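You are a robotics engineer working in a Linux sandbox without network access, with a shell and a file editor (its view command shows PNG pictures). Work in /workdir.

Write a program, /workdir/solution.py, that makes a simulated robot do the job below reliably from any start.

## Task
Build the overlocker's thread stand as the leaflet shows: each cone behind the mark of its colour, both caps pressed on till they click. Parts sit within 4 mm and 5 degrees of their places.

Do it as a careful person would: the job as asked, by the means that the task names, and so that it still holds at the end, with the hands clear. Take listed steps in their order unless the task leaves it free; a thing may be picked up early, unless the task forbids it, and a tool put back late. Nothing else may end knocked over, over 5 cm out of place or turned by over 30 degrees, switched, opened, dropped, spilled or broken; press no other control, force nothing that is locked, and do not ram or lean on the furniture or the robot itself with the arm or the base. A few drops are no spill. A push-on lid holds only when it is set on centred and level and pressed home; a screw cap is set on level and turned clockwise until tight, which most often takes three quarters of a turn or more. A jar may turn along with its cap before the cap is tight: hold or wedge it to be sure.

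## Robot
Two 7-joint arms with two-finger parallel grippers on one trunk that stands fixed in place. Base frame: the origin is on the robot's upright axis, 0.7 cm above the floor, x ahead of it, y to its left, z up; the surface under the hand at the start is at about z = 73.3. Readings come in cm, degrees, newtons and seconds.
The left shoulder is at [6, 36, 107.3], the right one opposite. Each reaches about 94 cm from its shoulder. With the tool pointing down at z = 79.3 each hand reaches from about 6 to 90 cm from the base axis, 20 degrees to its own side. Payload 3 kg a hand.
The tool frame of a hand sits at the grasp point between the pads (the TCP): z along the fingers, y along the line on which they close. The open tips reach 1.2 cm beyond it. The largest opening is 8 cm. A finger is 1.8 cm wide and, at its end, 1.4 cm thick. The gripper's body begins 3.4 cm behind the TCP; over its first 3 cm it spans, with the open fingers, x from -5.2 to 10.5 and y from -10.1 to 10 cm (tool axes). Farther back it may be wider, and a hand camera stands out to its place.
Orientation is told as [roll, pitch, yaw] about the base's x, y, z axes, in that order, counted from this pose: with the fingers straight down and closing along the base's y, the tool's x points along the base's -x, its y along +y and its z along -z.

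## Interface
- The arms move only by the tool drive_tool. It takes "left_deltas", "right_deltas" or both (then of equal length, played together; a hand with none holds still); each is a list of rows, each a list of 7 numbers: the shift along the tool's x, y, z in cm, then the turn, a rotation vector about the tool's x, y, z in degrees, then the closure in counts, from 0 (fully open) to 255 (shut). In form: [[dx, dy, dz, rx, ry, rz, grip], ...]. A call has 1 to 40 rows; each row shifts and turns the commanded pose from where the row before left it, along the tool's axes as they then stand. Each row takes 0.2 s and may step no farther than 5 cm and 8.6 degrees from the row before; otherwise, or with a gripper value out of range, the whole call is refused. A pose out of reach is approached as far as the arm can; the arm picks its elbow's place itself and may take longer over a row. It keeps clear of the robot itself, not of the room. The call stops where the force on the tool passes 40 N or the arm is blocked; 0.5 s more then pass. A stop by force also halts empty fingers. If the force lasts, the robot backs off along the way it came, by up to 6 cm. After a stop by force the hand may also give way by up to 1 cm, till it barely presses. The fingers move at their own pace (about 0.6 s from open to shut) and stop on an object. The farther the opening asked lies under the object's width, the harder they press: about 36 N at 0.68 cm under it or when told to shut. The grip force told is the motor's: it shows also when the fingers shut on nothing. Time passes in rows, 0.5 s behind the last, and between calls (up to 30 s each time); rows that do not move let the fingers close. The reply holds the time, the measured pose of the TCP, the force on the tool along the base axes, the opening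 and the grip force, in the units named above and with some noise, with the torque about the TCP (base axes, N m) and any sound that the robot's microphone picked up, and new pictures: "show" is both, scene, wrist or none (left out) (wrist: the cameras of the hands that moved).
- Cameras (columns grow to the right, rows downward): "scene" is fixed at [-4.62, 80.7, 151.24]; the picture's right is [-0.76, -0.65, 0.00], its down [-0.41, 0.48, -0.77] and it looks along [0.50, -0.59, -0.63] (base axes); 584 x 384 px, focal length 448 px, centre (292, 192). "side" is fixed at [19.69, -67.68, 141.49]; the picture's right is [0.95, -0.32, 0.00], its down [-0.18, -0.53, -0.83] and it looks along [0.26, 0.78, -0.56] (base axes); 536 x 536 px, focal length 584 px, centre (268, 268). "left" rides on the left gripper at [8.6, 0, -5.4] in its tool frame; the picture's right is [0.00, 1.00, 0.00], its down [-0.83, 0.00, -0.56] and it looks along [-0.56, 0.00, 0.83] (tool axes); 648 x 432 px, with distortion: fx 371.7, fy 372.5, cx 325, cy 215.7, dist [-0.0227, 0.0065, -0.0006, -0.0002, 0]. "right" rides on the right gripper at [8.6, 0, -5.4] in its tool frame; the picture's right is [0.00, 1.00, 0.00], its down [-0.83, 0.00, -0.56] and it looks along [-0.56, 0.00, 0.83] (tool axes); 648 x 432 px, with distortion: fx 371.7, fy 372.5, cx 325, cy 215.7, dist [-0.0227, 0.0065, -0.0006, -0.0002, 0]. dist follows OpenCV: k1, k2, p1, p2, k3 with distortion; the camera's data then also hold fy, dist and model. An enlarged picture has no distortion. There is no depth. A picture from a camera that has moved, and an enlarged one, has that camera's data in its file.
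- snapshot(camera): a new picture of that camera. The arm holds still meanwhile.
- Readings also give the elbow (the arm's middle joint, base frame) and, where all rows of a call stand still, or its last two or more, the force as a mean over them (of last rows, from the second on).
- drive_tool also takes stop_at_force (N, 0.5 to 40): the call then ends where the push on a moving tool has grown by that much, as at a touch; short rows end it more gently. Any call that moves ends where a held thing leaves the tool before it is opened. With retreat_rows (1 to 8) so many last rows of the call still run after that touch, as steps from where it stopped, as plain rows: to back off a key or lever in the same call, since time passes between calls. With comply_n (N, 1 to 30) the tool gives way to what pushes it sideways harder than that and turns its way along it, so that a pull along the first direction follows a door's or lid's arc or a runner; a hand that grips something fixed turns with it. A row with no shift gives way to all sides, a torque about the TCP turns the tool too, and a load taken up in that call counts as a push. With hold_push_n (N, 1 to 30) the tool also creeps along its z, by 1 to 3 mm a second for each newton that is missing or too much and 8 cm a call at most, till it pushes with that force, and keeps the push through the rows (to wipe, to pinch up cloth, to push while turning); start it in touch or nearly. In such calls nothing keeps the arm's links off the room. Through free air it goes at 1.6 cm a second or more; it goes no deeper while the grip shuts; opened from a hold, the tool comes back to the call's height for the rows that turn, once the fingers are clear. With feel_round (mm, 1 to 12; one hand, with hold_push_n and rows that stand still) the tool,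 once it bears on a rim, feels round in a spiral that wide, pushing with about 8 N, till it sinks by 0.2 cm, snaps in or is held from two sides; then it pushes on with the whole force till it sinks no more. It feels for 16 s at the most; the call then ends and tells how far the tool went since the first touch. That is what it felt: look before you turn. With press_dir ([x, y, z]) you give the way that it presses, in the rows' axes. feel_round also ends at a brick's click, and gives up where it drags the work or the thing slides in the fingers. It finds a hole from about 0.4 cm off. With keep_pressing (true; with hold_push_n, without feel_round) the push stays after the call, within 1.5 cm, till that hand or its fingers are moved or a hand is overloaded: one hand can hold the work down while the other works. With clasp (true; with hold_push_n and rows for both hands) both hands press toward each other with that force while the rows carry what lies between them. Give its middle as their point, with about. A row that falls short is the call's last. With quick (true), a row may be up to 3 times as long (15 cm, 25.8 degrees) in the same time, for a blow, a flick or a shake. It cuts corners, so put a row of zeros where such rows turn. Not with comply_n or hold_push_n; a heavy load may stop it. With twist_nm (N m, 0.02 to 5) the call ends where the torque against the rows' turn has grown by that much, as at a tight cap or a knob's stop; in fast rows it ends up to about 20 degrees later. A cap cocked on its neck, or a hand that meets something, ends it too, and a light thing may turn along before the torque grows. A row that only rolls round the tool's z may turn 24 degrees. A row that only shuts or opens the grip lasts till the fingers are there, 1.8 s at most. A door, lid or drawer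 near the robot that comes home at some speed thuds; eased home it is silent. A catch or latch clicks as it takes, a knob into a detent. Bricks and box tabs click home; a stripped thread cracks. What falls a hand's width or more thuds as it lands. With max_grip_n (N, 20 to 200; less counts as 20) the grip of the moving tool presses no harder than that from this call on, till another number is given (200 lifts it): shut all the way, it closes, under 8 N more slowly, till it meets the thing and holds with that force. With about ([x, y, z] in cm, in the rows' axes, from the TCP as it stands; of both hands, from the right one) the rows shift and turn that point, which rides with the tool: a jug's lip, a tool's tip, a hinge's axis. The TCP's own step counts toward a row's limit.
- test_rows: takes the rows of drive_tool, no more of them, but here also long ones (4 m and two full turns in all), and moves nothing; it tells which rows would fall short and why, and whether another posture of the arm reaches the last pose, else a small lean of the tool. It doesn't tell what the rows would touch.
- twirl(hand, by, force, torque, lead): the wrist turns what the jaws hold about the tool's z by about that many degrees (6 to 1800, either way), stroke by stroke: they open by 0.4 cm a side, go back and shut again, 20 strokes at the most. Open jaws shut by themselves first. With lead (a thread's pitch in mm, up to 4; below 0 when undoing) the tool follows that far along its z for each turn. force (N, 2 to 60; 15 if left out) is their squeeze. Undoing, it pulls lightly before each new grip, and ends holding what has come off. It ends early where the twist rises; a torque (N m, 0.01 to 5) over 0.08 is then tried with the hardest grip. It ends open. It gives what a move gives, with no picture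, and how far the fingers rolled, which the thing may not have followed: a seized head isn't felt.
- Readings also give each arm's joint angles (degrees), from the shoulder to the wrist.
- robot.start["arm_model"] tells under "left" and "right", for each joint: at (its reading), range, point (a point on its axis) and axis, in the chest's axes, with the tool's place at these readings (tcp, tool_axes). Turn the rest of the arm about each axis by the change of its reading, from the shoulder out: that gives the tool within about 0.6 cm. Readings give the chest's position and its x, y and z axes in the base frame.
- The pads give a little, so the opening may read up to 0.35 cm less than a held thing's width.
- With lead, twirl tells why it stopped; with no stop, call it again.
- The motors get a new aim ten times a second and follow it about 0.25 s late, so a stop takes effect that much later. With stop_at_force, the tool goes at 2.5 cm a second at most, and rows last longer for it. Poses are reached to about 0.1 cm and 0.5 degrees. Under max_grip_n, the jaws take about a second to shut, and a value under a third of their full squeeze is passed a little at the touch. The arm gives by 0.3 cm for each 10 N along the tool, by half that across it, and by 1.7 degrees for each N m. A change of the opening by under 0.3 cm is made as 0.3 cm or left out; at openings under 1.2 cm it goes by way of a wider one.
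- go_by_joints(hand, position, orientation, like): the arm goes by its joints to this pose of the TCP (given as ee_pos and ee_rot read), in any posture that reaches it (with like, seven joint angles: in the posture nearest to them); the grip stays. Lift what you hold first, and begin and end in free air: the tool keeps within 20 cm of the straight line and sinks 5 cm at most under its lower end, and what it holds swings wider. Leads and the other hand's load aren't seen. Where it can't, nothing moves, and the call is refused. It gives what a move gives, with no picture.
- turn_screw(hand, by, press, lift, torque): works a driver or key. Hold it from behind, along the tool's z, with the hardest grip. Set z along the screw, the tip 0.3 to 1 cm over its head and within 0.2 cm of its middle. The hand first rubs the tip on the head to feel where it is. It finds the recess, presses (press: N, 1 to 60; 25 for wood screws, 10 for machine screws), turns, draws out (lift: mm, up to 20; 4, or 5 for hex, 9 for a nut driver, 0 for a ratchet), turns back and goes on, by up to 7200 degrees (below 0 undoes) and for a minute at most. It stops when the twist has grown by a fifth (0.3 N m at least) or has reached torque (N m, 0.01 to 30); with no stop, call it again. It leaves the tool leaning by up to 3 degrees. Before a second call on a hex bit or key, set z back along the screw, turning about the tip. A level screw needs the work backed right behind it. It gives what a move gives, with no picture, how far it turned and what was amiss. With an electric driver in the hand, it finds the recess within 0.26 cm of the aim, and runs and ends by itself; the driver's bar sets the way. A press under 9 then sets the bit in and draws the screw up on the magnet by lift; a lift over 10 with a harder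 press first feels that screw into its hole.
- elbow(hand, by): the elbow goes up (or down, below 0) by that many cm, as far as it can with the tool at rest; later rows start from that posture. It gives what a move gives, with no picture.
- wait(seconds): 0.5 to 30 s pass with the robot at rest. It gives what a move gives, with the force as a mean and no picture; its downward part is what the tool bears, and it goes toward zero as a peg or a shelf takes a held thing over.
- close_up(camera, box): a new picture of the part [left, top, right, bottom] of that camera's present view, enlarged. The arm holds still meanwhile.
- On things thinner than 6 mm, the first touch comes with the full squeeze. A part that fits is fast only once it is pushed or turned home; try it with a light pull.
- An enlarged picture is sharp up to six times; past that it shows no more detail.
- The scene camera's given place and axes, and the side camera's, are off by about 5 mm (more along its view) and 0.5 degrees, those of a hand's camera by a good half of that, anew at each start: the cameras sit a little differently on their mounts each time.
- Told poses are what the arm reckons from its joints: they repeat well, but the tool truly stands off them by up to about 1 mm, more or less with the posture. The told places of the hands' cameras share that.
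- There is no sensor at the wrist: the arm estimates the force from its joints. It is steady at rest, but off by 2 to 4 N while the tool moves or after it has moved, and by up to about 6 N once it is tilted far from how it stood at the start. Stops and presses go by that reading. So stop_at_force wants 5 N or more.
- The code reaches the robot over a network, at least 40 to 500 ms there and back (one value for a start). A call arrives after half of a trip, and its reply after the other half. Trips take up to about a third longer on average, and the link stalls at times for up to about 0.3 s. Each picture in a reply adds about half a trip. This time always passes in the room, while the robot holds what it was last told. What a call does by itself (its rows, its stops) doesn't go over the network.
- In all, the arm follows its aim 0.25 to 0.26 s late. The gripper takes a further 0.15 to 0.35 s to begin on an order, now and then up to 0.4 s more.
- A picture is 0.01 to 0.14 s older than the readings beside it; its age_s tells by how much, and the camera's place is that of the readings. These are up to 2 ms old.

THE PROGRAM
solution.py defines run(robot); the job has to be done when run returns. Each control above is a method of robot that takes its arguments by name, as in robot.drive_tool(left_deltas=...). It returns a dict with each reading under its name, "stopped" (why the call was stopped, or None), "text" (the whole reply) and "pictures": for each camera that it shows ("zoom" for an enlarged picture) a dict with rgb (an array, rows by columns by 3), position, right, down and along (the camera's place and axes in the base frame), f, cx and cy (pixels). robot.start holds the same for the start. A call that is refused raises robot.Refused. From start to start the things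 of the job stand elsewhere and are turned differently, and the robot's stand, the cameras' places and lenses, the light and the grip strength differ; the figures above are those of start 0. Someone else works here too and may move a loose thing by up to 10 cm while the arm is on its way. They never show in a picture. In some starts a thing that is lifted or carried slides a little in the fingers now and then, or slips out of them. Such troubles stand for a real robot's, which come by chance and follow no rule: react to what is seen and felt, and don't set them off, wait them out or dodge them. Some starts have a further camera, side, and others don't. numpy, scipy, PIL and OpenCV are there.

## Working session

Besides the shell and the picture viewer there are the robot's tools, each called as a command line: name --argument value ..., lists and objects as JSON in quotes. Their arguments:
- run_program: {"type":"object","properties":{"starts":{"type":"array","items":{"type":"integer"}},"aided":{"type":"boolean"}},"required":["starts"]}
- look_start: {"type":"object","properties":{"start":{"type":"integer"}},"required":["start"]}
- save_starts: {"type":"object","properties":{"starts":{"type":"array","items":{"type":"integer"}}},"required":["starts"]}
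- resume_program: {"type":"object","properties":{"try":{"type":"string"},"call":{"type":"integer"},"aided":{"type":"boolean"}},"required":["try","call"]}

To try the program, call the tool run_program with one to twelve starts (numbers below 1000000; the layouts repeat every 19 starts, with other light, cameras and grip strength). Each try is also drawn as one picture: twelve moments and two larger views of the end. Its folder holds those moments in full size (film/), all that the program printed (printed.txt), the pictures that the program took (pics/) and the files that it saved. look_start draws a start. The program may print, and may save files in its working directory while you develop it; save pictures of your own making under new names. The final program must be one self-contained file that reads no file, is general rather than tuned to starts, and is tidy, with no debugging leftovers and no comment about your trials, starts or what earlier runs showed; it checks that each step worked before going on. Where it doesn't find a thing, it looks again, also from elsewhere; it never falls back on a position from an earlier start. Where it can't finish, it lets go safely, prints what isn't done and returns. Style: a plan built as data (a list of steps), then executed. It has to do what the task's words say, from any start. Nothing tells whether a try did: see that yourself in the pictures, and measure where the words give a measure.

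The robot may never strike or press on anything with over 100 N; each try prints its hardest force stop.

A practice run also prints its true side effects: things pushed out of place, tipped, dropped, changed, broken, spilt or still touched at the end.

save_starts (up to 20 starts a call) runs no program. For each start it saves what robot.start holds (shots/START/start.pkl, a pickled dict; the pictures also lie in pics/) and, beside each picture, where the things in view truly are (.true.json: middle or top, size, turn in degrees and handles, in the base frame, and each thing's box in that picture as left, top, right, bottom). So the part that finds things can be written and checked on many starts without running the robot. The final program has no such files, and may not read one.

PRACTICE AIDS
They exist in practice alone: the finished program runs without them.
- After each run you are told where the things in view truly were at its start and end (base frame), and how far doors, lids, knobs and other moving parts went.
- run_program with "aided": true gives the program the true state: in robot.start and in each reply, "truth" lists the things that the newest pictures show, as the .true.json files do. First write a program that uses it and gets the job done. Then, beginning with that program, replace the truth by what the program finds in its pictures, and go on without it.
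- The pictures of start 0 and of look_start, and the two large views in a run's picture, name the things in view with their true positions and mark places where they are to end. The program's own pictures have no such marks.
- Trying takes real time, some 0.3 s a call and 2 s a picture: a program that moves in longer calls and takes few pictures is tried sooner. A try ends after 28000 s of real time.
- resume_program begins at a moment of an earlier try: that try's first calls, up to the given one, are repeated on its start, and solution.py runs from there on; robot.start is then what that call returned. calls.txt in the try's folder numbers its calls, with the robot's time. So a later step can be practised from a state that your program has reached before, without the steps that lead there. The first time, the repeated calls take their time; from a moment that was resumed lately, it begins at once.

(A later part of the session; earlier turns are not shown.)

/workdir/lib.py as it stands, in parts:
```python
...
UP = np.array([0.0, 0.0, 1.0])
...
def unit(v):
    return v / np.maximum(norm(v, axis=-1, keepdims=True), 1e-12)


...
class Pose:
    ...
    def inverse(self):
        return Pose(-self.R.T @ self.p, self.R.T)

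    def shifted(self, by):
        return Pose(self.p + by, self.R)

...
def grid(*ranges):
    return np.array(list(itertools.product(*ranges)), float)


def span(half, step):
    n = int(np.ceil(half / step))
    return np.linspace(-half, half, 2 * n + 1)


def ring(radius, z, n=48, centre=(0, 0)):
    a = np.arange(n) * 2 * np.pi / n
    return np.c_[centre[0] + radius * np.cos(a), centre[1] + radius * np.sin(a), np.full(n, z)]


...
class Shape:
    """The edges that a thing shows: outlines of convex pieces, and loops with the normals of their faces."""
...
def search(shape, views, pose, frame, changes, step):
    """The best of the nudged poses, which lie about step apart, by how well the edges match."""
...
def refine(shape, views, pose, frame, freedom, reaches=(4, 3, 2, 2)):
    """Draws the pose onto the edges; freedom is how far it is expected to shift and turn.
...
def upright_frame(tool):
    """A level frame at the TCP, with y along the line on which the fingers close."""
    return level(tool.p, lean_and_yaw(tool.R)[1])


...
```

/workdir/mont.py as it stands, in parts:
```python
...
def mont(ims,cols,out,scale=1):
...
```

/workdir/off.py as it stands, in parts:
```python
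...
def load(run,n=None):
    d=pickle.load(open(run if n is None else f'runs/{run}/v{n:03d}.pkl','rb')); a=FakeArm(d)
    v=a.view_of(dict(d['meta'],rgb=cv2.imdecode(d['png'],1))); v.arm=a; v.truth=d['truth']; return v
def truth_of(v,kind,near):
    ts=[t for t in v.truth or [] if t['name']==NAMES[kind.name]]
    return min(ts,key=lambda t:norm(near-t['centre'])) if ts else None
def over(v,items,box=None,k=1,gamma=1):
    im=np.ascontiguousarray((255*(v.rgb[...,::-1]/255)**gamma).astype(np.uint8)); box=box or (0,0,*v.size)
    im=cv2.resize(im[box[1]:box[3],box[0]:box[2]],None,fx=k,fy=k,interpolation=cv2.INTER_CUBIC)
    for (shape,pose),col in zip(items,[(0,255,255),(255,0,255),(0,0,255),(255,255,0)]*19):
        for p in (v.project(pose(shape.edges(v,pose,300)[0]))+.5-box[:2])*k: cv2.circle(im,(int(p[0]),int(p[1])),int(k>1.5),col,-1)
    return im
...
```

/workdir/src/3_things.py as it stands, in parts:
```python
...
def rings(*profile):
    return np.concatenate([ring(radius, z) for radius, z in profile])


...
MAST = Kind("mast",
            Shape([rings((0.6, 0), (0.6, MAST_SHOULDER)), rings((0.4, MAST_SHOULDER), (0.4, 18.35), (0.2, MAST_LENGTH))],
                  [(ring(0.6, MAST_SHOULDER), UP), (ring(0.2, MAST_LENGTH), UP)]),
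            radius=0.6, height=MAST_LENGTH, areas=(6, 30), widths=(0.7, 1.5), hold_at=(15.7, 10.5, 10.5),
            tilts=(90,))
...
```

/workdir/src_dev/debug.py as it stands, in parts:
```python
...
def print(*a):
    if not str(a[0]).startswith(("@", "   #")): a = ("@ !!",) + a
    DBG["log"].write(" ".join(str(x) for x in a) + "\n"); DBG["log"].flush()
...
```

```bash
cd /workdir && cat src_dev/debug.py src_dev/drop.py off.py build.py rep.py
```

```text
import pickle, time, traceback
np.set_printoptions(precision=2, suppress=True, linewidth=200)
DBG = {"n": 0, "truth": None, "img": 0, "log": open("log.txt", "w"), "fits": []}
NAMES = {"dish": "cone dish", "adapter": "cone adapter", "cone": "overlock cone", "mast": "stand mast", "rail": "thread guide rail", "cap": "mast cap"}
def print(*a):
    if not str(a[0]).startswith(("@", "   #")): a = ("@ !!",) + a
    DBG["log"].write(" ".join(str(x) for x in a) + "\n"); DBG["log"].flush()
def vs_truth(kind, pose):
    c = pose(UP * kind.height / 2)
    ts = [t for t in DBG["truth"] or [] if t["name"] == NAMES[kind.name]]
    s = f"tilt {angle_between(pose.axis, UP):.1f}"
    if not ts: return s
    t = min(ts, key=lambda t: norm(c - t["centre"]))
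    DBG["near"] = t["centre"]
    return s + f" err {c - t['centre']} truetilt {t['tilt']}"
def draw(tag, views, items):
    for view in views:
        im = np.ascontiguousarray(view.rgb[..., ::-1].astype(np.uint8))
        for (shape, pose), col in zip(items, [(0, 255, 255), (255, 0, 255), (0, 0, 255)] * 9):
            if pose is None: continue
            for p in view.project(pose(shape.edges(view, pose)[0])): im[int(p[1] + .5), int(p[0] + .5)] = col
        cv2.imwrite(f"d{getattr(view, 'n', DBG['n']):03d}_{tag}.jpg", im, [cv2.IMWRITE_JPEG_QUALITY, 92])
def wrap(cls, name):
    def deco(f):
        old = getattr(cls, name)
        if isinstance(cls.__dict__[name], staticmethod): plain = old; old = lambda self, *a, **k: plain(*a, **k)
        setattr(cls, name, lambda self, *a, **k: f(old, self, *a, **k))
    return deco
def P(p): return p and (p.p, p.R)
def state(b):
    r = b.room
    return r and dict(stand=P(r.stand), marks=r.marks, leaflet=P(r.leaflet), block=P(r.block), edges=r.edges, clutter=r.clutter, loose=[(p.kind.name, p.colour, P(p.pose), p.score) for p in r.loose],
                mounted=[(s.name, P(p.pose)) for s, p in r.mounted.items()], arms=[(P(a.stand), a.held and (a.held.kind.name, a.held.colour, P(a.held.pose))) for a in b.arms],
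                readings={k: v for k, v in {**b.link.robot.start, **b.link.readings}.items() if k not in ("pictures", "text", "truth")})
@wrap(Builder, "__init__")
def _(old, self, robot): old(self, robot); DBG["b"] = self
USUAL = ("left_", "right_", "chest", "time_s", "text", "truth", "pictures", "stopped", "taken")
@wrap(Link, "call")
def _(old, self, name, **k):
    r = old(self, name, **k); DBG["n"] += 1
    if r.get("truth"): DBG["truth"] = r["truth"]
    if "left_ee_pos" in r:
        s = "left" if "left_deltas" in k or k.get("hand") == "left" else "right"
        extra = {a: b for a, b in r.items() if not a.startswith(USUAL) and "joints allow" not in a and "mean" not in a}
        opts = {a: b for a, b in k.items() if "deltas" not in a}
        print(f"   #{DBG['n']} {r['time_s']} {s[0]}{len(k.get(s + '_deltas', []))}", opts or "", r[s + "_ee_pos"], r[s + "_ee_rot"], "F", r[s + "_wrist_force"], "w", r[s + "_gripper_width"], r[s + "_finger_force"],
              "q", [round(q) for q in r[s + "_joint angles"]], "STOP " + r["stopped"] if r["stopped"] else "", extra or "")
    return r
@wrap(Arm, "view_of")
def _(old, self, picture):
    v = old(self, picture); v.n = DBG["n"]
    meta = {k: x for k, x in picture.items() if k != "rgb"}
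    pickle.dump(dict(png=cv2.imencode(".png", picture["rgb"])[1], meta=meta, tool=(v.tool.p, v.tool.R), mount=(self.mount.p, self.mount.R), tint=self.tint, width=self.width, side=self.side,
                     truth=DBG["truth"], state=state(DBG["b"]), held=self.held and (self.held.kind.name, self.held.colour, self.held.pose.p, self.held.pose.R), stand=getattr(self, "stand", None) and (self.stand.p, self.stand.R)), open(f"v{v.n:03d}.pkl", "wb"))
    return v
@wrap(Builder, "survey")
def _(old, self):
    plan = old(self); r = self.room
    print("@ stand", r.stand.p, r.stand.heading, r.marks, "edges", r.edges.ravel(), "clutter", len(r.clutter), "L-R", self.arms[0].stand.p - self.arms[1].stand.p, "leaflet", r.leaflet and r.stand.inverse()(r.leaflet.p))
    for p in r.loose: print("@  ", p.kind.name, p.colour, round(p.score, 2), vs_truth(p.kind, p.pose))
    return plan
@wrap(Builder, "examine")
def _(old, self, kind, colour, view, blob):
    n = DBG["n"]; p = old(self, kind, colour, view, blob); pickle.dump(blob, open(f"blob{n:03d}.pkl", "wb"))
    print("@ examine", kind.name, colour, f"v{view.n} from {n} to {DBG['n']}", p and (p.centre, round(p.score, 2), vs_truth(kind, p.pose))); return p
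@wrap(Builder, "carry_out")
def _(old, self, step):
    print("@ ===", step.name, f"cpu {time.process_time():.0f}"); r = old(self, step); print("@ result", step.name, r); return r
@wrap(Builder, "take")
def _(old, self, g):
    print("@ take", g.arm.side, g.part.kind.name, g.part.centre, f"tilt {g.part.tilt:.0f} open {g.opening:.1f}", "lean,yaw", lean_and_yaw(g.tool.R)[0] @ upright_frame(g.tool).R, round(lean_and_yaw(g.tool.R)[1]), f"cost {g.cost:.1f}"); return old(self, g)
_refine = refine
def refine(*a, **k):
    r = _refine(*a, **k); DBG["last"] = r; DBG["fits"].append(r); return r
@wrap(Builder, "measure_resting")
def _(old, self, view, part, *a):
    DBG["fits"] = []; pose = old(self, view, part, *a); DBG["last"] = DBG["fits"][0]; draw("rest", [view], [(part.kind.shape, DBG["last"][0])])
    print("@ resting", part.kind.name, f"v{view.n} sup {DBG['last'][1]:.2f}", pose is not None, vs_truth(part.kind, DBG["last"][0]), "moved", DBG["last"][0].p - part.pose.p); return pose
@wrap(Builder, "measure_grip")
def _(old, self, arm, views, *a):
    r = old(self, arm, views, *a); h = arm.held; draw("grip", views, [(h.kind.shape, arm.pose * h.pose)])
    print("@ grip", h.kind.name, f"v{views[0].n} sup {r:.2f}", "foot", h.pose.p, "axis", np.degrees(h.pose.axis[:2]), vs_truth(h.kind, arm.pose * h.pose), "true-in-tool", DBG.get("near") is not None and arm.pose.inverse()(DBG["near"])); return r
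@wrap(Builder, "measure_stand")
def _(old, self, arm, views):
    p = old(self, arm, views); print(f"@ stand sup {DBG['last'][1]:.2f}", DBG["last"][0].p - arm.stand.p, round(p.heading - arm.stand.heading, 2)); return p
@wrap(Builder, "seated_in")
def _(old, self, view, step):
    r = old(self, view, step); p, s = DBG["last"]
    print("@ seated", step.kind.name, r is not None, f"v{DBG['n']} sup {s:.2f}", "col", step.kind in (MAST, RAIL) or round(colour_share(view, step.kind, step.colour, p)[0], 2), "local", self.room.stand.inverse()(p.p) - [0, step.y, step.seat], vs_truth(step.kind, p)); return r
_run = run
def run(robot):
    DBG["truth"] = robot.start.get("truth")
    try: _run(robot)
    except Exception: print("@ CRASH", traceback.format_exc())
    r = robot.snapshot(camera="scene")
    pickle.dump(r.get("truth"), open("end.pkl", "wb"))
RNG = None
@wrap(Link, "call")
def _(old, self, name, **k):
    if name == "drive_tool" and DBG.get("drop_now") is not None:
        key = [a for a in k if "deltas" in a][0]; rows = k[key]
        n = DBG["drop_now"] - 0
        if n >= len(rows) and len(rows) == 40: DBG["drop_now"] -= 40; return old(self, name, **k)
        DBG["drop_now"] = None
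        rows = [list(r) for r in rows[:max(n, 2) + 1]]
        w = self.readings[key.split("_")[0] + "_gripper_width"]
        for r in rows[-2:]: r[6] = int(255 * (1 - (w + 0.9) / 8))
        old(self, name, **{key: rows})
        r = dict(old(self, name, **{key: [[0, 0, 0, 0, 0, 0, 255]] * 2})); r["stopped"] = "DROPPED by harness"
        print("@ DROP at", r[key.split("_")[0] + "_ee_pos"]); return r
    return old(self, name, **k)
@wrap(Arm, "move")
def _(old, self, legs):
    if self.held and len(legs) > 5 and DBG.get("drop"):
        DBG["drop"] = False; c = self.command
        n = len([row for pose, step in legs for row in self.rows_to(pose, step)]); self.command = c
        DBG["drop_now"] = int(RNG.uniform(*DBG.get("when", (0.05, 1.0))) * (n - 1))
    return old(self, legs)
@wrap(Builder, "__init__")
def _(old, self, robot):
    global RNG
    RNG = np.random.default_rng(int(robot.start["pictures"]["scene"]["rgb"].astype(int).sum())); old(self, robot)
from lib import *
import pickle,glob,re
from mont import mont
np.set_printoptions(precision=2, suppress=True, linewidth=200)
KINDS={k.name:k for k in (DISH,ADAPTER,CONE,MAST,RAIL,CAP)}
NAMES = {"dish": "cone dish", "adapter": "cone adapter", "cone": "overlock cone", "mast": "stand mast", "rail": "thread guide rail", "cap": "mast cap"}
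class FakeArm(Arm):
    def __init__(s,d): s.d=d; s.mount=Pose(*d['mount']); s.tint=d['tint']; s.stand=d['stand'] and Pose(*d['stand']); h=d['held']; s.held=h and Part(KINDS[h[0]],h[1],Pose(h[2],h[3])); s.side=d['side']
    pose=property(lambda s:Pose(*s.d['tool'])); width=property(lambda s:s.d['width'])
def load(run,n=None):
    d=pickle.load(open(run if n is None else f'runs/{run}/v{n:03d}.pkl','rb')); a=FakeArm(d)
    v=a.view_of(dict(d['meta'],rgb=cv2.imdecode(d['png'],1))); v.arm=a; v.truth=d['truth']; return v
def truth_of(v,kind,near):
    ts=[t for t in v.truth or [] if t['name']==NAMES[kind.name]]
    return min(ts,key=lambda t:norm(near-t['centre'])) if ts else None
def over(v,items,box=None,k=1,gamma=1):
    im=np.ascontiguousarray((255*(v.rgb[...,::-1]/255)**gamma).astype(np.uint8)); box=box or (0,0,*v.size)
    im=cv2.resize(im[box[1]:box[3],box[0]:box[2]],None,fx=k,fy=k,interpolation=cv2.INTER_CUBIC)
    for (shape,pose),col in zip(items,[(0,255,255),(255,0,255),(0,0,255),(255,255,0)]*19):
        for p in (v.project(pose(shape.edges(v,pose,300)[0]))+.5-box[:2])*k: cv2.circle(im,(int(p[0]),int(p[1])),int(k>1.5),col,-1)
    return im
class FakeRobot:
    class Refused(Exception): pass
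def restore(run,n):
    st=pickle.load(open(f'runs/{run}/v{n:03d}.pkl','rb'))['state']; r=FakeRobot(); r.start=st['readings']; b=Builder(r); Q=lambda p: p and Pose(*p)
    R=b.room=Room(Q(st['stand']),st['marks']); R.leaflet,R.block,R.edges,R.clutter=Q(st['leaflet']),Q(st['block']),st['edges'],st['clutter']
    b.plan=make_plan(R.marks); S={s.name:s for s in b.plan}
    R.loose=[Part(KINDS[k],c,Q(p),s) for k,c,p,s in st['loose']]; R.mounted={S[n]:Part(S[n].kind,S[n].colour,Q(p)) for n,p in st['mounted']}
    for a,(s,h) in zip(b.arms,st['arms']): a.stand=Q(s); a.held=h and Part(KINDS[h[0]],h[1],Q(h[2]))
    return b
def survey_views(run):
    """calibrated survey views and stand"""
    L=open(f'runs/{run}/log.txt').read(); head=L[:L.index('@ stand')]; n1=int(re.findall(r'#(\d+)',head)[-1])+1
    m=re.search(r'@ stand \[(.*?)\] (\S+)',L); S=level(np.array(m[1].split(),float),float(m[2])); cal={}
    fs=sorted(glob.glob(f'runs/{run}/v*.pkl'))
    for f in fs[::-1]:
        d=pickle.load(open(f,'rb'))
        if d['tint'] is not None: cal[d['side']]=Pose(*d['mount']),d['tint']
        if len(cal)==2: break
    views=[load(f) for f in fs if int(f[-7:-4])<=n1][1:]; views=[v for v in views if v.arm.side in cal]
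    for v in views: v.pose=v.told*cal[v.arm.side][0]; v.balance(cal[v.arm.side][1])
    return views,S
#!/usr/bin/env python3
import glob,sys
s=''.join(open(f).read() for f in sorted(glob.glob('src/*.py'))).rstrip()+'\n'
open('lib.py','w').write(s)
for a in sys.argv[1:]: s+='\n\n'+open(f'src_dev/{a}.py').read()
open('solution.py','w').write(s)
#!/usr/bin/env python3
import sys,glob,re,numpy as np
from collections import defaultdict
np.set_printoptions(precision=2, suppress=True, linewidth=200)
st=defaultdict(list)
for f in sorted(sum((glob.glob(f'runs/{a}*/log.txt') for a in sys.argv[1:] if a!='-s'),[])):
    L=open(f).read().split('\n'); print('==',f.split('/')[1],sum(l.startswith('@ result') and l.endswith('True') for l in L),'done; snaps',sum("snap" in l for l in L),[l for l in L if 'cpu' in l][-1:][0][-8:] if any('cpu' in l for l in L) else '')
    g=0
    for l in L:
        if l.startswith('@ ==='): g=0
        if l.startswith('@ take'): g=0; feet=[]
        if l.startswith('@ grip'): g+=1; feet.append(float(re.search(r'foot \[(.*?)\]',l)[1].split()[2]))
        if l.startswith('@ result') and g>2: print('   aims',g,l[9:],feet)
        if l.startswith(('@ !!','@ CRASH','@ examine','@ DROP')): print('  ',l[2:190])
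        if 'out of reach' in l or 'blocked' in l: print('  ',l[:230])
        m=re.match(r'@ (resting|grip|seated) (\w+) (?:(True|False) )?v\d+ sup (\S+)(?: (True|False))?',l)
        if m: st[m[1],m[2],m[3] or m[5] or ''].append(float(m[4]))
if '-s' in sys.argv:
    for k in sorted(st): print(k,len(st[k]),np.sort(st[k])[:3],np.median(st[k]),max(st[k]))
```

```bash
cd /workdir && ls runs | tail -30; grep -n "=== left mast" -A45 runs/010_start43/log.txt | cut -c1-220 | head -70
```

```text
004_start6
004_start7
004_start8
005_start0
006_start0
007_start1
007_start2
007_start3
007_start4
007_start5
007_start6
007_start7
007_start8
008_start19
008_start24
008_start27
009_start1
009_start24
009_start3
009_start4
009_start6
010_start38
010_start39
010_start40
010_start41
010_start42
010_start43
010_start44
010_start45
010_start46
320:@ === left mast cpu 35
321-@ take left mast [ 71.32 -11.93  83.92] tilt 0 open 2.7 lean,yaw [  0. -12.   0.] -40 cost 4.8
322-   #260 532.6 l11  [71.23, -12.03, 96.29] [0.1, -11.7, -40.1] F [0.4, 0.8, 0.3] w 7.97 0.0 q [28, 51, 14, 62, -12, 57, 1]  
323-@ resting mast v261 sup 0.73 True tilt 0.0 err [-0.12  0.02  0.02] truetilt 0 moved [-0.14  0.05  0.  ]
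324-   #262 534.5 l3  [71.15, -11.93, 95.24] [-0.1, -11.8, -40.1] F [0.6, 0.3, 1.0] w 2.74 0.0 q [27, 51, 14, 63, -12, 56, 1]  
325-   #263 537.0 l10 {'stop_at_force': 9.0} [71.23, -11.81, 90.3] [0.0, -11.8, -40.1] F [0.4, -0.2, 0.5] w 2.74 0.1 q [28, 54, 14, 64, -13, 51, 1]  
326-   #264 538.4 l2  [71.23, -11.81, 90.26] [-0.1, -11.8, -40.1] F [0.4, -0.2, 0.3] w 1.18 29.2 q [28, 54, 14, 64, -13, 51, 1]  
327-   #265 540.1 l6  [71.22, -11.84, 93.83] [-0.1, -11.8, -40.1] F [0.4, 0.0, -1.4] w 0.74 28.9 q [27, 52, 14, 64, -12, 54, 1]  
328-   #266 548.9 l40  [69.18, 33.46, 107.93] [0.3, -11.7, -10.7] F [0.5, 0.8, 0.2] w 0.74 29.2 q [-3, 8, 5, 110, 1, 50, -9]  
329-   #267 550.6 l6  [69.23, 33.49, 99.96] [0.3, -11.6, -10.7] F [0.5, 0.5, -0.8] w 0.74 28.8 q [-2, 14, 5, 115, 1, 40, -9]  
330-@ grip mast v268 sup 0.84 foot [ 3.07 -0.02 15.31] axis [-11.3    0.01] tilt 0.4 err [-0.13 -0.1   2.25] truetilt 1 true-in-tool [1.58 0.1  8.42]
331-@ stand sup 0.76 [0.05 0.01 0.01] 0.0
332-   #270 552.9 l7  [69.07, 33.41, 95.73] [0.3, -11.6, -10.7] F [0.9, 1.5, 0.4] w 0.74 29.1 q [-2, 17, 5, 117, 0, 34, -9]  
333-@ grip mast v271 sup 0.87 foot [ 3.12 -0.05 15.28] axis [-11.47   0.21] tilt 0.1 err [-0.11 -0.08  2.23] truetilt 1 true-in-tool [1.61 0.07 8.38]
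334-@ stand sup 0.90 [-0.01 -0.01 -0.02] 0.04
335-   #273 554.3 l3  [68.97, 33.36, 95.22] [0.3, -11.7, -10.7] F [1.8, 1.6, 0.5] w 0.74 28.9 q [-2, 17, 5, 118, 0, 33, -9]  
336-   #274 555.5 l3  [68.95, 33.38, 95.31] [0.3, -11.6, -10.7] F [1.2, 1.7, 0.1] w 0.74 29.0 q [-2, 17, 5, 118, 0, 34, -9]  
337-   #275 558.4 l20 {'stop_at_force': 9.0} [68.99, 33.38, 93.41] [0.2, -11.7, -10.7] F [0.2, 1.1, 1.6] w 0.74 29.1 q [-2, 19, 4, 118, 0, 31, -9] STOP stopped in row 12 (left hand): the force on the tool changed by as m
338-   #276 560.3 l12 {'stop_at_force': 18.0, 'comply_n': 5} [68.99, 33.36, 93.39] [0.3, -12.2, -10.7] F [-1.4, 1.3, 2.4] w 0.74 29.8 q [-2, 19, 4, 118, 0, 30, -9] STOP stopped in row 7 (left hand): the force on the tool
339-@ grip mast v277 sup 0.83 foot [ 3.2  -0.03 15.16] axis [-11.88   0.16] tilt 0.3 err [-0.07 -0.01  2.29] truetilt 1 true-in-tool [1.7  0.02 8.32]
340-@ stand sup 0.93 [-0.01 -0.04 -0.03] -0.0
341-   #279 562.0 l4  [69.03, 33.43, 95.61] [0.3, -12.2, -10.6] F [0.3, 0.8, -1.0] w 0.74 29.0 q [-2, 17, 5, 118, 0, 33, -9]  
342-   #280 563.1 l3  [69.06, 33.4, 95.59] [0.5, -12.0, -10.7] F [0.8, 0.2, -1.0] w 0.74 28.8 q [-2, 17, 4, 118, 0, 33, -9]  
343-@ grip mast v281 sup 0.91 foot [ 3.25 -0.11 15.25] axis [-11.97   0.34] tilt 0.2 err [-0.04 -0.1   2.2 ] truetilt 1 true-in-tool [1.74 0.03 8.31]
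344-@ stand sup 0.92 [-0.01 -0.04 -0.02] 0.02
345-   #283 564.6 l3  [68.98, 33.35, 95.25] [0.7, -11.9, -10.7] F [0.8, 0.5, -0.2] w 0.74 29.4 q [-2, 17, 4, 118, 0, 33, -8]  
346-   #284 565.7 l3  [69.02, 33.27, 95.35] [0.8, -11.9, -10.7] F [0.6, 1.1, -0.5] w 0.74 28.7 q [-2, 17, 4, 118, 0, 33, -8]  
347-   #285 566.9 l3  [69.01, 33.28, 95.23] [0.7, -11.9, -10.7] F [0.9, 0.8, -0.3] w 0.74 29.0 q [-2, 17, 4, 118, 0, 33, -8]  
348-   #286 569.4 l19 {'stop_at_force': 9.0} [69.02, 33.28, 94.02] [0.7, -11.8, -10.7] F [-1.0, 1.1, -0.4] w 0.74 28.9 q [-2, 18, 4, 118, 0, 32, -8] STOP stopped in row 10 (left hand): the force on the tool changed by as
349-@ grip mast v287 sup 0.86 foot [ 3.09 -0.06 15.18] axis [-11.47   0.22] tilt 0.5 err [-0.04 -0.08  2.33] truetilt 1 true-in-tool [1.69 0.03 8.35]
350-@ stand sup 0.89 [ 0.02 -0.04 -0.02] 0.01
351-   #289 570.8 l3  [69.01, 33.26, 95.62] [0.7, -11.9, -10.7] F [0.6, 0.6, -1.6] w 0.74 28.8 q [-2, 17, 4, 118, 0, 34, -8]  
352-@ grip mast v290 sup 0.92 foot [ 3.18 -0.03 15.24] axis [-11.75   0.18] tilt 0.5 err [-0.06 -0.07  2.25] truetilt 1 true-in-tool [1.7  0.05 8.35]
353-@ stand sup 0.86 [-0.   -0.04 -0.02] 0.03
354-   #292 572.3 l3  [69.14, 33.13, 95.26] [0.8, -11.7, -10.8] F [-0.2, 1.1, -0.1] w 0.74 29.1 q [-2, 18, 4, 117, -1, 34, -8]  
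355-   #293 573.4 l3  [69.22, 33.17, 95.23] [0.7, -11.7, -10.7] F [-0.4, 1.0, 0.2] w 0.74 28.6 q [-2, 18, 4, 117, 0, 34, -8]  
356-   #294 575.4 l19 {'stop_at_force': 9.0} [69.21, 33.19, 95.14] [0.7, -12.0, -10.7] F [0.6, 1.1, 0.9] w 0.74 28.3 q [-2, 18, 4, 117, 0, 33, -8] STOP stopped in row 7 (left hand): the force on the tool changed by as mu
357-@ grip mast v295 sup 0.91 foot [ 3.41  0.01 15.16] axis [-12.59   0.09] tilt 0.9 err [-0.04 -0.1   2.21] truetilt 2 true-in-tool [1.8  0.1  8.25]
358-@ stand sup 0.85 [-0.01 -0.01 -0.02] 0.04
359-   #297 576.6 l2  [69.23, 33.22, 95.78] [0.7, -11.9, -10.7] F [1.5, 0.7, -0.6] w 0.74 29.4 q [-2, 17, 4, 117, 0, 34, -8]  
360-   #298 577.8 l3  [69.03, 33.25, 95.62] [0.7, -12.0, -10.7] F [2.2, 1.0, 0.1] w 0.74 29.1 q [-2, 17, 4, 118, 0, 33, -8]  
361-@ grip mast v299 sup 0.91 foot [ 3.24 -0.03 15.26] axis [-11.94   0.14] tilt 0.5 err [-0.05 -0.09  2.22] truetilt 1 true-in-tool [1.73 0.06 8.34]
362-@ stand sup 0.88 [-0.02  0.07 -0.01] 0.04
363-   #301 579.2 l3  [68.8, 33.38, 95.3] [0.6, -12.0, -10.7] F [2.1, 0.1, 0.2] w 0.74 29.2 q [-2, 17, 4, 118, 0, 33, -8]  
364-   #302 582.3 l20 {'stop_at_force': 9.0} [68.84, 33.35, 93.36] [0.7, -12.0, -10.7] F [0.4, 0.4, 0.1] w 0.74 28.6 q [-2, 19, 4, 119, 0, 30, -8] STOP stopped in row 13 (left hand): the force on the tool changed by as m
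365-   #303 584.3 l12 {'stop_at_force': 18.0, 'comply_n': 5} [68.91, 33.4, 93.36] [0.6, -12.3, -10.7] F [-0.6, 0.3, 0.1] w 0.74 28.4 q [-2, 19, 4, 119, 0, 30, -8] STOP stopped in row 8 (left hand): the force on the tool 
```

```bash
cd /workdir && cat mont.py; ls runs/010_start43/d26* runs/010_start43/d27*; python3 -c "
from off import *
ims=[cv2.imread(f'runs/010_start43/d{n}_grip.jpg') for n in (268,269,271,272)]
cv2.imwrite('v/a.jpg',np.vstack([np.hstack(ims[:2]),np.hstack(ims[2:])]) if ims[0].shape==ims[1].shape else np.hstack([cv2.resize(i,(648,432)) for i in ims[:2]]))
print([i.shape for i in ims])"
```

```text
import sys,cv2,numpy as np
def mont(ims,cols,out,scale=1):
    ims=[cv2.imread(i) if isinstance(i,str) else i for i in ims]
    ims=[cv2.resize(i,None,fx=scale,fy=scale,interpolation=cv2.INTER_AREA if scale<1 else cv2.INTER_CUBIC) for i in ims]
    h=max(i.shape[0] for i in ims);w=max(i.shape[1] for i in ims)
    rows=(len(ims)+cols-1)//cols
    M=np.zeros((rows*h,cols*w,3),np.uint8)
    for k,i in enumerate(ims):
        r,c=divmod(k,cols);M[r*h:r*h+i.shape[0],c*w:c*w+i.shape[1]]=i
    cv2.imwrite(out,M)
if __name__=='__main__':
    mont(sys.argv[4:],int(sys.argv[2]),sys.argv[1],float(sys.argv[3]))
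runs/010_start43/d261_rest.jpg
runs/010_start43/d268_grip.jpg
runs/010_start43/d269_grip.jpg
runs/010_start43/d271_grip.jpg
runs/010_start43/d272_grip.jpg
runs/010_start43/d277_grip.jpg
runs/010_start43/d278_grip.jpg
[(432, 648, 3), (436, 648, 3), (432, 648, 3), (436, 648, 3)]
```

View /workdir/v/a.jpg

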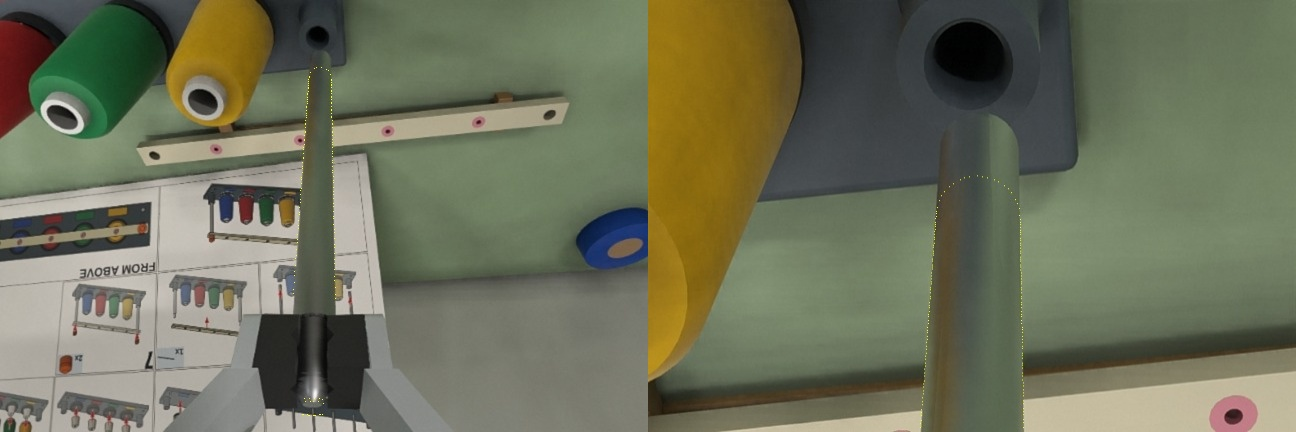

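```bash
cd /workdir && grep -h "@ grip mast" runs/009*/log.txt runs/010*/log.txt /dev/null -H | awk '{print $1,$4,$6,$0}' | sed -E 's/runs\/([0-9a-z_]+)\/log.txt:@ (v[0-9]+) ([0-9.]+) .*axis (\[[^]]*\]).*err (\[[^]]*\]).*/\1 \2 \3 \4 \5/' | grep -v "010_start43 v[23]" | head -70
```

```text
009_start1 v359 0.91 [-11.77  -0.11] [ 0.11 -0.03  0.  ]
009_start1 v362 0.94 [-11.7   -0.11] [ 0.08 -0.02  0.08]
009_start1 v378 0.93 [ 0.12 -0.13] [-0.03 -0.02  0.06]
009_start1 v381 0.94 [ 0.05 -0.09] [-0.04  0.07  0.  ]
009_start24 v257 0.93 [-11.82  -0.17] [0.08 0.07 0.06]
009_start24 v260 0.94 [-11.84  -0.13] [0.1  0.09 0.07]
009_start24 v276 0.97 [ 0.09 -0.05] [ 0.02 -0.01 -0.06]
009_start24 v279 0.97 [ 0.02 -0.08] [-0.01 -0.06 -0.02]
009_start3 v255 0.89 [ 0.39 -0.06] [ 0.03 -0.04  0.09]
009_start3 v258 0.91 [0.35 0.  ] [-0.04 -0.03 -0.02]
009_start3 v274 0.95 [ 0.29 -0.16] [-0.02  0.03  0.06]
009_start3 v277 0.96 [ 0.13 -0.12] [ 0.01 -0.02 -0.03]
009_start4 v262 0.91 [-11.28   0.01] [-0.01 -0.12  0.02]
009_start4 v265 0.92 [-11.28  -0.  ] [ 0.   -0.14  0.04]
009_start4 v283 0.95 [-11.02   0.05] [-0.04 -0.03 -0.03]
009_start4 v286 0.94 [-11.02   0.07] [-0.07  0.03  0.06]
009_start6 v259 0.88 [0.29 0.15] [ 0.13  0.06 -0.03]
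009_start6 v262 0.91 [0.23 0.09] [ 0.06  0.06 -0.07]
009_start6 v280 0.97 [0.31 0.12] [ 0.08  0.02 -0.03]
009_start6 v283 0.97 [0.29 0.08] [ 0.06 -0.01 -0.  ]
010_start38 v256 0.93 [0.53 0.01] [ 0.04 -0.06  0.03]
010_start38 v259 0.95 [0.46 0.02] [ 0.1  -0.05 -0.  ]
010_start38 v276 0.96 [ 0.65 -0.01] [-0.02 -0.08  0.04]
010_start38 v279 0.96 [0.62 0.02] [-0.01 -0.14 -0.01]
010_start39 v267 0.91 [-23.14   0.02] [-0.01 -0.03  0.01]
010_start39 v270 0.90 [-23.22   0.03] [-0.03 -0.05 -0.04]
010_start39 v288 0.97 [ 0.29 -0.02] [0.03 0.   0.02]
010_start39 v291 0.97 [ 0.31 -0.06] [-0.04  0.04  0.02]
010_start40 v323 0.90 [0.1  0.19] [-0.03  0.03 -0.01]
010_start40 v326 0.93 [0.1  0.07] [ 0.02  0.01 -0.04]
010_start40 v343 0.90 [0.33 0.29] [ 0.03 -0.02  0.01]
010_start40 v346 0.90 [0.18 0.13] [ 0.03 -0.03 -0.04]
010_start42 v253 0.89 [-11.68   0.07] [0.07 0.05 0.06]
010_start42 v256 0.94 [-11.69   0.06] [ 0.03 -0.03  0.02]
010_start42 v273 0.98 [ 0.24 -0.03] [ 0.03  0.01 -0.  ]
010_start42 v276 0.98 [0.27 0.01] [-0.06  0.03 -0.07]
010_start44 v261 0.86 [ 0.15 -0.02] [ 0.03 -0.02 -0.01]
010_start44 v264 0.90 [ 0.15 -0.07] [ 0.09 -0.02 -0.01]
010_start44 v281 0.92 [0.33 0.32] [-0.02 -0.02 -0.03]
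010_start44 v284 0.93 [0.32 0.16] [ 0.02 -0.07 -0.05]
010_start45 v260 0.94 [-32.17   0.05] [-0.02 -0.02  0.03]
010_start45 v263 0.95 [-32.03   0.05] [-0.01  0.04  0.01]
010_start45 v280 0.93 [0.34 0.  ] [-0.01  0.01  0.  ]
010_start45 v283 0.94 [ 0.3  -0.01] [-0.04  0.01  0.03]
010_start46 v255 0.94 [0.38 0.2 ] [-0.    0.01 -0.05]
010_start46 v258 0.92 [0.32 0.11] [-0.01  0.05 -0.01]
010_start46 v273 0.94 [0.58 0.01] [ 0.02  0.03 -0.04]
010_start46 v276 0.93 [ 0.5  -0.04] [-0.03  0.02 -0.07]
```

```bash
cd /workdir && python3 -c "
from off import *
ims=[]
for run,n in [('009_start1',359),('009_start1',378),('010_start39',267),('010_start45',260),('010_start43',268),('010_start44',261)]:
    v=load(run,n); a=v.arm
    ims.append(over(v,[(MAST.shape,a.pose*a.held.pose)],(230,0,420,432),1.6,0.7))
mont(ims,6,'v/a.jpg')"
```

```text
(no output)
```

View /workdir/v/a.jpg

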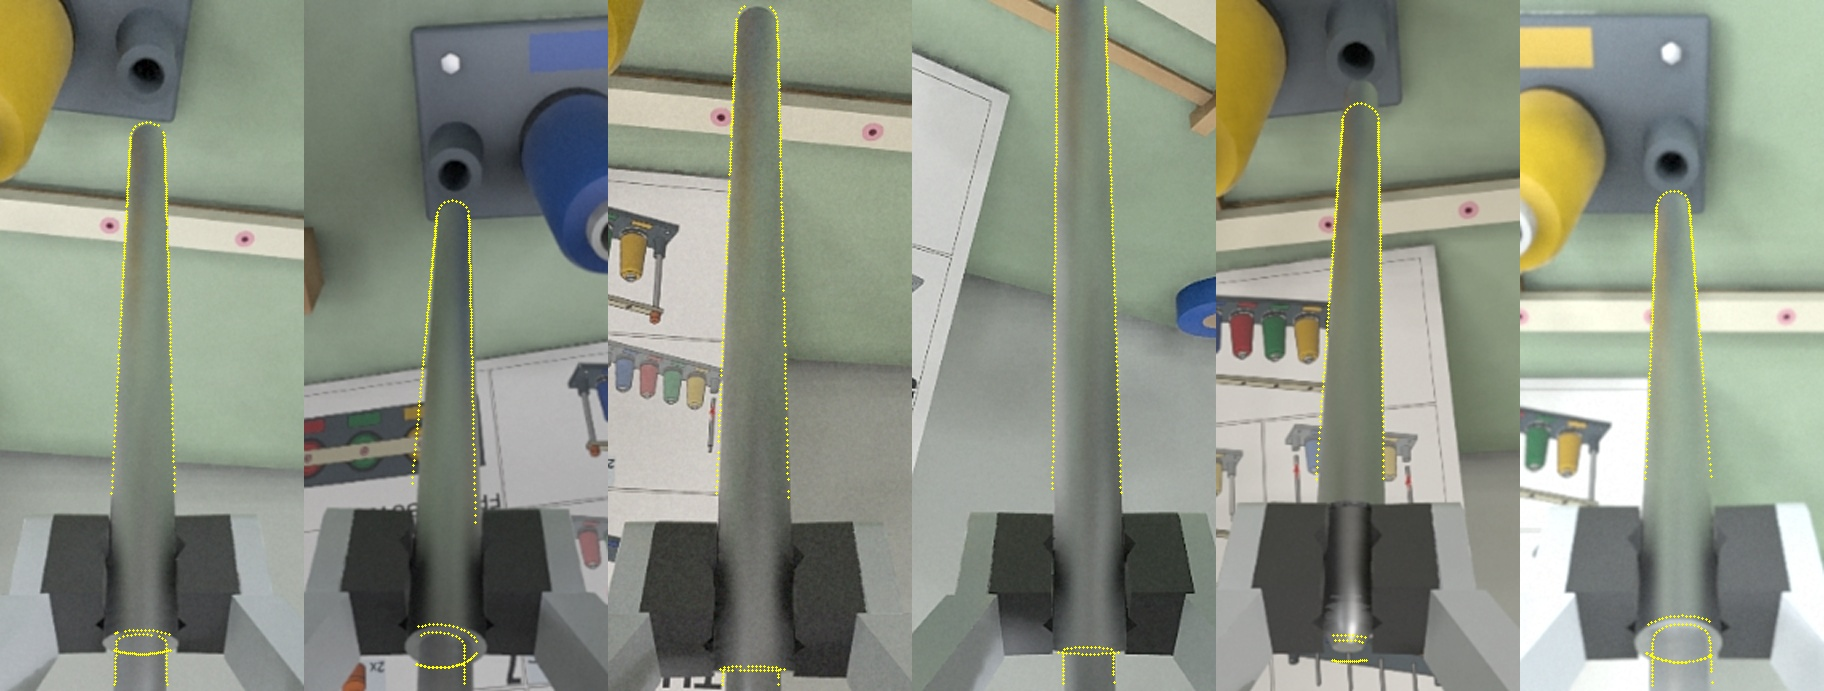

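```bash
cd /workdir && cat > t16.py <<'EOF'
from off import *
import sys,time
kinds=sys.argv[1:]
for f in sorted(glob.glob('runs/009*/log.txt')+glob.glob('runs/010*/log.txt')):
    run=f.split('/')[1]
    for m in re.finditer(r'@ grip (\w+) v(\d+) sup (\S+)',open(f).read()):
        if m[1] not in kinds: continue
        n=int(m[2]); v=load(run,n); arm=v.arm; views=[v]+([load(run,n+1)] if m[1]=='mast' else [])
        held, frame = arm.held, upright_frame(arm.pose)
        shape, before = held.kind.shape, arm.pose * held.pose
        slides = np.arange(-1.5 - held.kind.slack, 1.0, 0.06)
        tries = [(grid([0], [0], span(0.12, 0.06), [0], [0], [0]), 0.003, 0.0),
                 (grid([0], [0], slides, [0], span(3, 1), [0]), 0.003, 0.04)]
        out=[]
        for changes, play, handicap in tries:
            pose, _ = search(shape, views, before, frame, changes, 0.08)
            pose, support = refine(shape, views, pose, frame, (play, 0.03, 0.2, 0.1, 1.0, 0.3), (6, 4, 3, 2, 2))
            c=pose(UP*held.kind.height/2); t=truth_of(v,held.kind,c)
            out.append((support,(c-t['centre'])[2] if t else 9))
        (s0,e0),(s1,e1)=out
        if abs(e0)>0.25 or abs(e1)>0.25: print(run,n,m[1],f'{s0:.2f} {e0:.2f} | {s1:.2f} {e1:.2f}', 'BAD' if abs(e1 if s1-0.04>s0 else e0)>0.25 else '')
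EOF
python3 t16.py mast
```

```text
009_start1 378 mast 0.93 0.06 | 0.78 -1.11 
009_start24 257 mast 0.93 0.06 | 0.64 -1.55 
009_start3 255 mast 0.89 0.09 | 0.85 -0.50 
009_start4 262 mast 0.91 0.02 | 0.88 -0.26 
009_start4 283 mast 0.95 -0.03 | 0.88 -0.31 
009_start6 259 mast 0.88 -0.03 | 0.73 -0.71 
010_start38 276 mast 0.96 0.04 | 0.89 -0.35 
010_start40 323 mast 0.90 -0.01 | 0.63 -1.23 
010_start40 343 mast 0.90 0.01 | 0.47 -1.84 
010_start43 268 mast 0.84 2.15 | 0.85 1.97 BAD
010_start43 271 mast 0.87 2.23 | 0.88 2.01 BAD
010_start43 277 mast 0.83 2.29 | 0.73 2.02 BAD
010_start43 281 mast 0.91 2.20 | 0.66 2.22 BAD
010_start43 287 mast 0.86 2.33 | 0.88 1.94 BAD
010_start43 290 mast 0.92 2.25 | 0.90 2.05 BAD
010_start43 295 mast 0.91 2.21 | 0.92 2.29 BAD
010_start43 299 mast 0.91 2.22 | 0.93 0.81 BAD
010_start43 304 mast 0.79 2.21 | 0.74 2.00 BAD
010_start43 307 mast 0.89 2.15 | 0.89 2.01 BAD
010_start43 314 mast 0.78 2.02 | 0.77 2.58 BAD
010_start43 318 mast 0.93 2.02 | 0.91 2.02 BAD
010_start43 323 mast 0.83 2.00 | 0.73 2.00 BAD
010_start43 327 mast 0.91 2.00 | 0.89 0.22 BAD
010_start43 332 mast 0.90 2.02 | 0.90 2.02 BAD
010_start43 336 mast 0.87 1.97 | 0.89 1.67 BAD
010_start43 343 mast 0.79 2.01 | 0.70 2.01 BAD
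010_start43 377 mast 0.79 0.14 | 0.49 -2.98 
010_start43 380 mast 0.80 0.11 | 0.59 -2.22 
010_start43 396 mast 0.98 0.02 | 0.83 -0.45 
010_start44 261 mast 0.86 -0.01 | 0.79 -0.71 
010_start44 281 mast 0.92 -0.03 | 0.88 -0.54 
010_start45 280 mast 0.93 0.00 | 0.62 -1.77 
010_start46 255 mast 0.94 -0.05 | 0.59 -1.94 
```

```bash
cd /workdir && cat > t16.py <<'EOF'
from off import *
import sys,time
FOOT=Shape([rings((0.6,0),(0.6,5))])
for f in sorted(glob.glob('runs/009*/log.txt')+glob.glob('runs/010*/log.txt')):
    run=f.split('/')[1]
    for m in re.finditer(r'@ grip (mast) v(\d+) sup (\S+)',open(f).read()):
        n=int(m[2]); v=load(run,n); arm=v.arm; views=[v]+([load(run,n+1)] if m[1]=='mast' else [])
        held, frame = arm.held, upright_frame(arm.pose)
        shape, before = held.kind.shape, arm.pose * held.pose
        pose, s0 = refine(shape, views, before, frame, (0.003, 0.03, 0.2, 0.1, 1.0, 0.3), (6, 4, 3, 2, 2))
        eye=unit(pose.inverse()(v.pose.p)*[1,1,0]); r=ring(0.6,0); arc=r@eye>0.3
        F=Shape(loops=[(r,np.outer(arc,UP))])
        slides = np.arange(-3.5, 1.0, 0.06)
        sc=np.array([search(F, views[1:], pose.shifted(UP*s), frame, np.zeros((1,6)), 0.04)[1] for s in slides])
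        c=pose(UP*held.kind.height/2); t=truth_of(v,held.kind,c); e=(c-t['centre'])[2]
        near=abs(slides+e)<0.3; far=abs(slides+e)>0.6; zero=abs(slides)<0.15
        print(run,n,f'true {-e:.2f} best {slides[sc.argmax()]:.2f} sc true {sc[near].max():.2f} zero {sc[zero].max():.2f} decoy {sc[far].max():.2f} at {slides[far][sc[far].argmax()]:.2f}')
EOF
python3 t16.py mast
```

```text
009_start1 359 true -0.00 best -0.02 sc true 0.46 zero 0.46 decoy 0.17 at -3.50
009_start1 362 true -0.08 best -0.02 sc true 0.89 zero 0.89 decoy 0.64 at -1.22
009_start1 378 true -0.06 best -0.02 sc true 0.43 zero 0.43 decoy 0.18 at -1.28
009_start1 381 true -0.00 best 0.04 sc true 0.96 zero 0.96 decoy 0.86 at -1.40
009_start24 257 true -0.06 best -0.02 sc true 0.39 zero 0.39 decoy 0.20 at -3.32
009_start24 260 true -0.07 best -1.22 sc true 0.89 zero 0.89 decoy 0.93 at -1.22
009_start24 276 true -0.04 best -0.02 sc true 0.40 zero 0.40 decoy 0.14 at -2.18
009_start24 279 true 0.02 best -1.10 sc true 0.97 zero 0.97 decoy 0.97 at -1.10
009_start3 255 true -0.09 best 0.04 sc true 0.59 zero 0.59 decoy 0.18 at -2.66
009_start3 258 true 0.02 best 0.04 sc true 0.96 zero 0.96 decoy 0.70 at -1.64
009_start3 274 true -0.06 best -0.02 sc true 0.34 zero 0.34 decoy 0.18 at -1.34
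009_start3 277 true 0.03 best 0.04 sc true 0.95 zero 0.95 decoy 0.88 at -1.52
009_start4 262 true -0.02 best -0.02 sc true 0.41 zero 0.41 decoy 0.16 at -3.44
009_start4 265 true 0.06 best -0.02 sc true 0.94 zero 0.94 decoy 0.72 at -1.10
009_start4 283 true 0.03 best -0.02 sc true 0.69 zero 0.69 decoy 0.16 at -2.18
009_start4 286 true -0.06 best -1.16 sc true 0.93 zero 0.93 decoy 0.93 at -1.16
009_start6 259 true 0.03 best -0.02 sc true 0.66 zero 0.66 decoy 0.16 at -2.78
009_start6 262 true 0.07 best 0.04 sc true 0.97 zero 0.97 decoy 0.74 at -1.40
009_start6 280 true 0.03 best -0.02 sc true 0.38 zero 0.38 decoy 0.15 at -1.22
009_start6 283 true 0.00 best -1.40 sc true 0.95 zero 0.95 decoy 0.96 at -1.40
010_start38 256 true -0.03 best -0.02 sc true 0.59 zero 0.59 decoy 0.18 at -2.30
010_start38 259 true 0.00 best 0.04 sc true 0.97 zero 0.97 decoy 0.91 at -1.22
010_start38 276 true -0.04 best 0.04 sc true 0.59 zero 0.59 decoy 0.13 at -2.48
010_start38 279 true 0.01 best 0.04 sc true 0.96 zero 0.96 decoy 0.96 at -1.10
010_start39 267 true -0.00 best -0.02 sc true 0.85 zero 0.85 decoy 0.01 at 0.70
010_start39 270 true 0.04 best 0.04 sc true 0.87 zero 0.87 decoy 0.09 at -0.68
010_start39 288 true -0.02 best 0.04 sc true 0.40 zero 0.40 decoy 0.18 at -1.46
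010_start39 291 true -0.02 best -1.40 sc true 0.94 zero 0.94 decoy 0.96 at -1.40
010_start40 323 true 0.01 best -0.02 sc true 0.33 zero 0.33 decoy 0.19 at -3.26
010_start40 326 true 0.04 best -0.02 sc true 0.93 zero 0.93 decoy 0.77 at -1.46
010_start40 343 true -0.01 best -0.02 sc true 0.38 zero 0.38 decoy 0.12 at -2.36
010_start40 346 true 0.04 best 0.04 sc true 0.95 zero 0.95 decoy 0.64 at -0.98
010_start42 253 true 0.04 best -3.14 sc true 0.18 zero 0.18 decoy 0.18 at -3.14
010_start42 256 true -0.02 best -0.02 sc true 0.92 zero 0.92 decoy 0.70 at -1.22
010_start42 273 true 0.00 best -0.02 sc true 0.51 zero 0.51 decoy 0.17 at -1.94
010_start42 276 true 0.07 best 0.04 sc true 0.96 zero 0.96 decoy 0.95 at -1.22
010_start43 268 true -2.15 best -2.24 sc true 0.27 zero 0.00 decoy 0.19 at -3.44
010_start43 271 true -2.23 best -1.28 sc true 0.03 zero 0.03 decoy 0.64 at -1.28
010_start43 277 true -2.29 best 0.94 sc true 0.00 zero 0.01 decoy 0.16 at 0.94
010_start43 281 true -2.20 best -1.04 sc true 0.04 zero 0.04 decoy 0.55 at -1.04
010_start43 287 true -2.32 best 0.40 sc true 0.00 zero 0.03 decoy 0.64 at 0.40
010_start43 290 true -2.25 best -1.10 sc true 0.03 zero 0.02 decoy 0.51 at -1.10
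010_start43 295 true -2.21 best -0.68 sc true 0.01 zero 0.04 decoy 0.60 at -0.68
010_start43 299 true -2.22 best -1.22 sc true 0.04 zero 0.02 decoy 0.32 at -1.22
010_start43 304 true -2.21 best 0.94 sc true 0.00 zero 0.01 decoy 0.08 at 0.94
010_start43 307 true -2.15 best -0.98 sc true 0.01 zero 0.04 decoy 0.54 at -0.98
010_start43 314 true -2.02 best 0.22 sc true 0.00 zero 0.01 decoy 0.01 at 0.22
010_start43 318 true -2.02 best -1.04 sc true 0.03 zero 0.03 decoy 0.39 at -1.04
010_start43 323 true -2.00 best 0.16 sc true 0.00 zero 0.35 decoy 0.49 at 0.16
010_start43 327 true -2.00 best -1.16 sc true 0.02 zero 0.01 decoy 0.47 at -1.16
010_start43 332 true -2.02 best -0.92 sc true 0.02 zero 0.04 decoy 0.61 at -0.92
010_start43 336 true -1.97 best -0.86 sc true 0.05 zero 0.06 decoy 0.40 at -0.86
010_start43 343 true -2.01 best 0.34 sc true 0.00 zero 0.00 decoy 0.02 at 0.34
010_start43 377 true -0.14 best 0.22 sc true 0.80 zero 0.79 decoy 0.47 at 0.52
010_start43 380 true -0.11 best 0.04 sc true 0.71 zero 0.71 decoy 0.49 at 0.52
010_start43 396 true -0.02 best -0.02 sc true 0.47 zero 0.47 decoy 0.14 at -2.24
010_start43 399 true 0.00 best 0.04 sc true 0.96 zero 0.96 decoy 0.93 at -1.16
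010_start44 261 true 0.01 best -0.02 sc true 0.70 zero 0.70 decoy 0.14 at -1.88
010_start44 264 true 0.01 best 0.04 sc true 0.97 zero 0.97 decoy 0.78 at -1.22
010_start44 281 true 0.03 best -0.02 sc true 0.53 zero 0.53 decoy 0.16 at -1.40
010_start44 284 true 0.05 best 0.04 sc true 0.94 zero 0.94 decoy 0.83 at -1.34
010_start45 260 true -0.03 best -3.50 sc true 0.00 zero 0.00 decoy 0.00 at -3.50
010_start45 263 true -0.01 best -3.50 sc true 0.00 zero 0.00 decoy 0.00 at -3.50
010_start45 280 true -0.00 best -0.02 sc true 0.38 zero 0.38 decoy 0.16 at -1.64
010_start45 283 true -0.03 best -1.34 sc true 0.95 zero 0.95 decoy 0.96 at -1.34
010_start46 255 true 0.05 best -0.02 sc true 0.67 zero 0.67 decoy 0.16 at -2.72
010_start46 258 true 0.01 best 0.04 sc true 0.97 zero 0.97 decoy 0.46 at -0.80
010_start46 273 true 0.04 best -0.02 sc true 0.40 zero 0.40 decoy 0.17 at -1.46
010_start46 276 true 0.07 best 0.04 sc true 0.95 zero 0.95 decoy 0.69 at -1.40
```

```bash
cd /workdir && ./rep.py 009 010 | grep -E "^==|aims" | cut -c1-150; grep -n "=== dish" -A60 runs/010_start40/log.txt | head -0
```

```text
== 009_start1 17 done; snaps 2 p cpu 71
   aims 4 yellow cone True [7.96, 7.97, 7.9, 7.92]
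   aims 4 left cap True [1.44, 1.54, 1.53, 1.51]
== 009_start24 17 done; snaps 2 p cpu 37
== 009_start3 17 done; snaps 2 p cpu 39
== 009_start4 17 done; snaps 2 p cpu 37
   aims 4 dish on pin 4 True [1.46, 1.44, 1.39, 1.41]
== 009_start6 17 done; snaps 2 p cpu 40
== 010_start38 17 done; snaps 2 p cpu 39
== 010_start39 17 done; snaps 2 p cpu 39
   aims 4 dish on pin 3 True [1.51, 1.51, 1.63, 1.72]
== 010_start40 17 done; snaps 2 p cpu 59
   aims 6 dish on pin 3 True [1.56, 1.69, 1.72, 1.7, 1.71, 1.73]
== 010_start41 3 done; snaps 0 4 cpu 55
== 010_start42 17 done; snaps 2 p cpu 36
== 010_start43 16 done; snaps 1 p cpu 94
== 010_start44 17 done; snaps 2 p cpu 38
== 010_start45 17 done; snaps 2 p cpu 40
== 010_start46 17 done; snaps 2 p cpu 36
```

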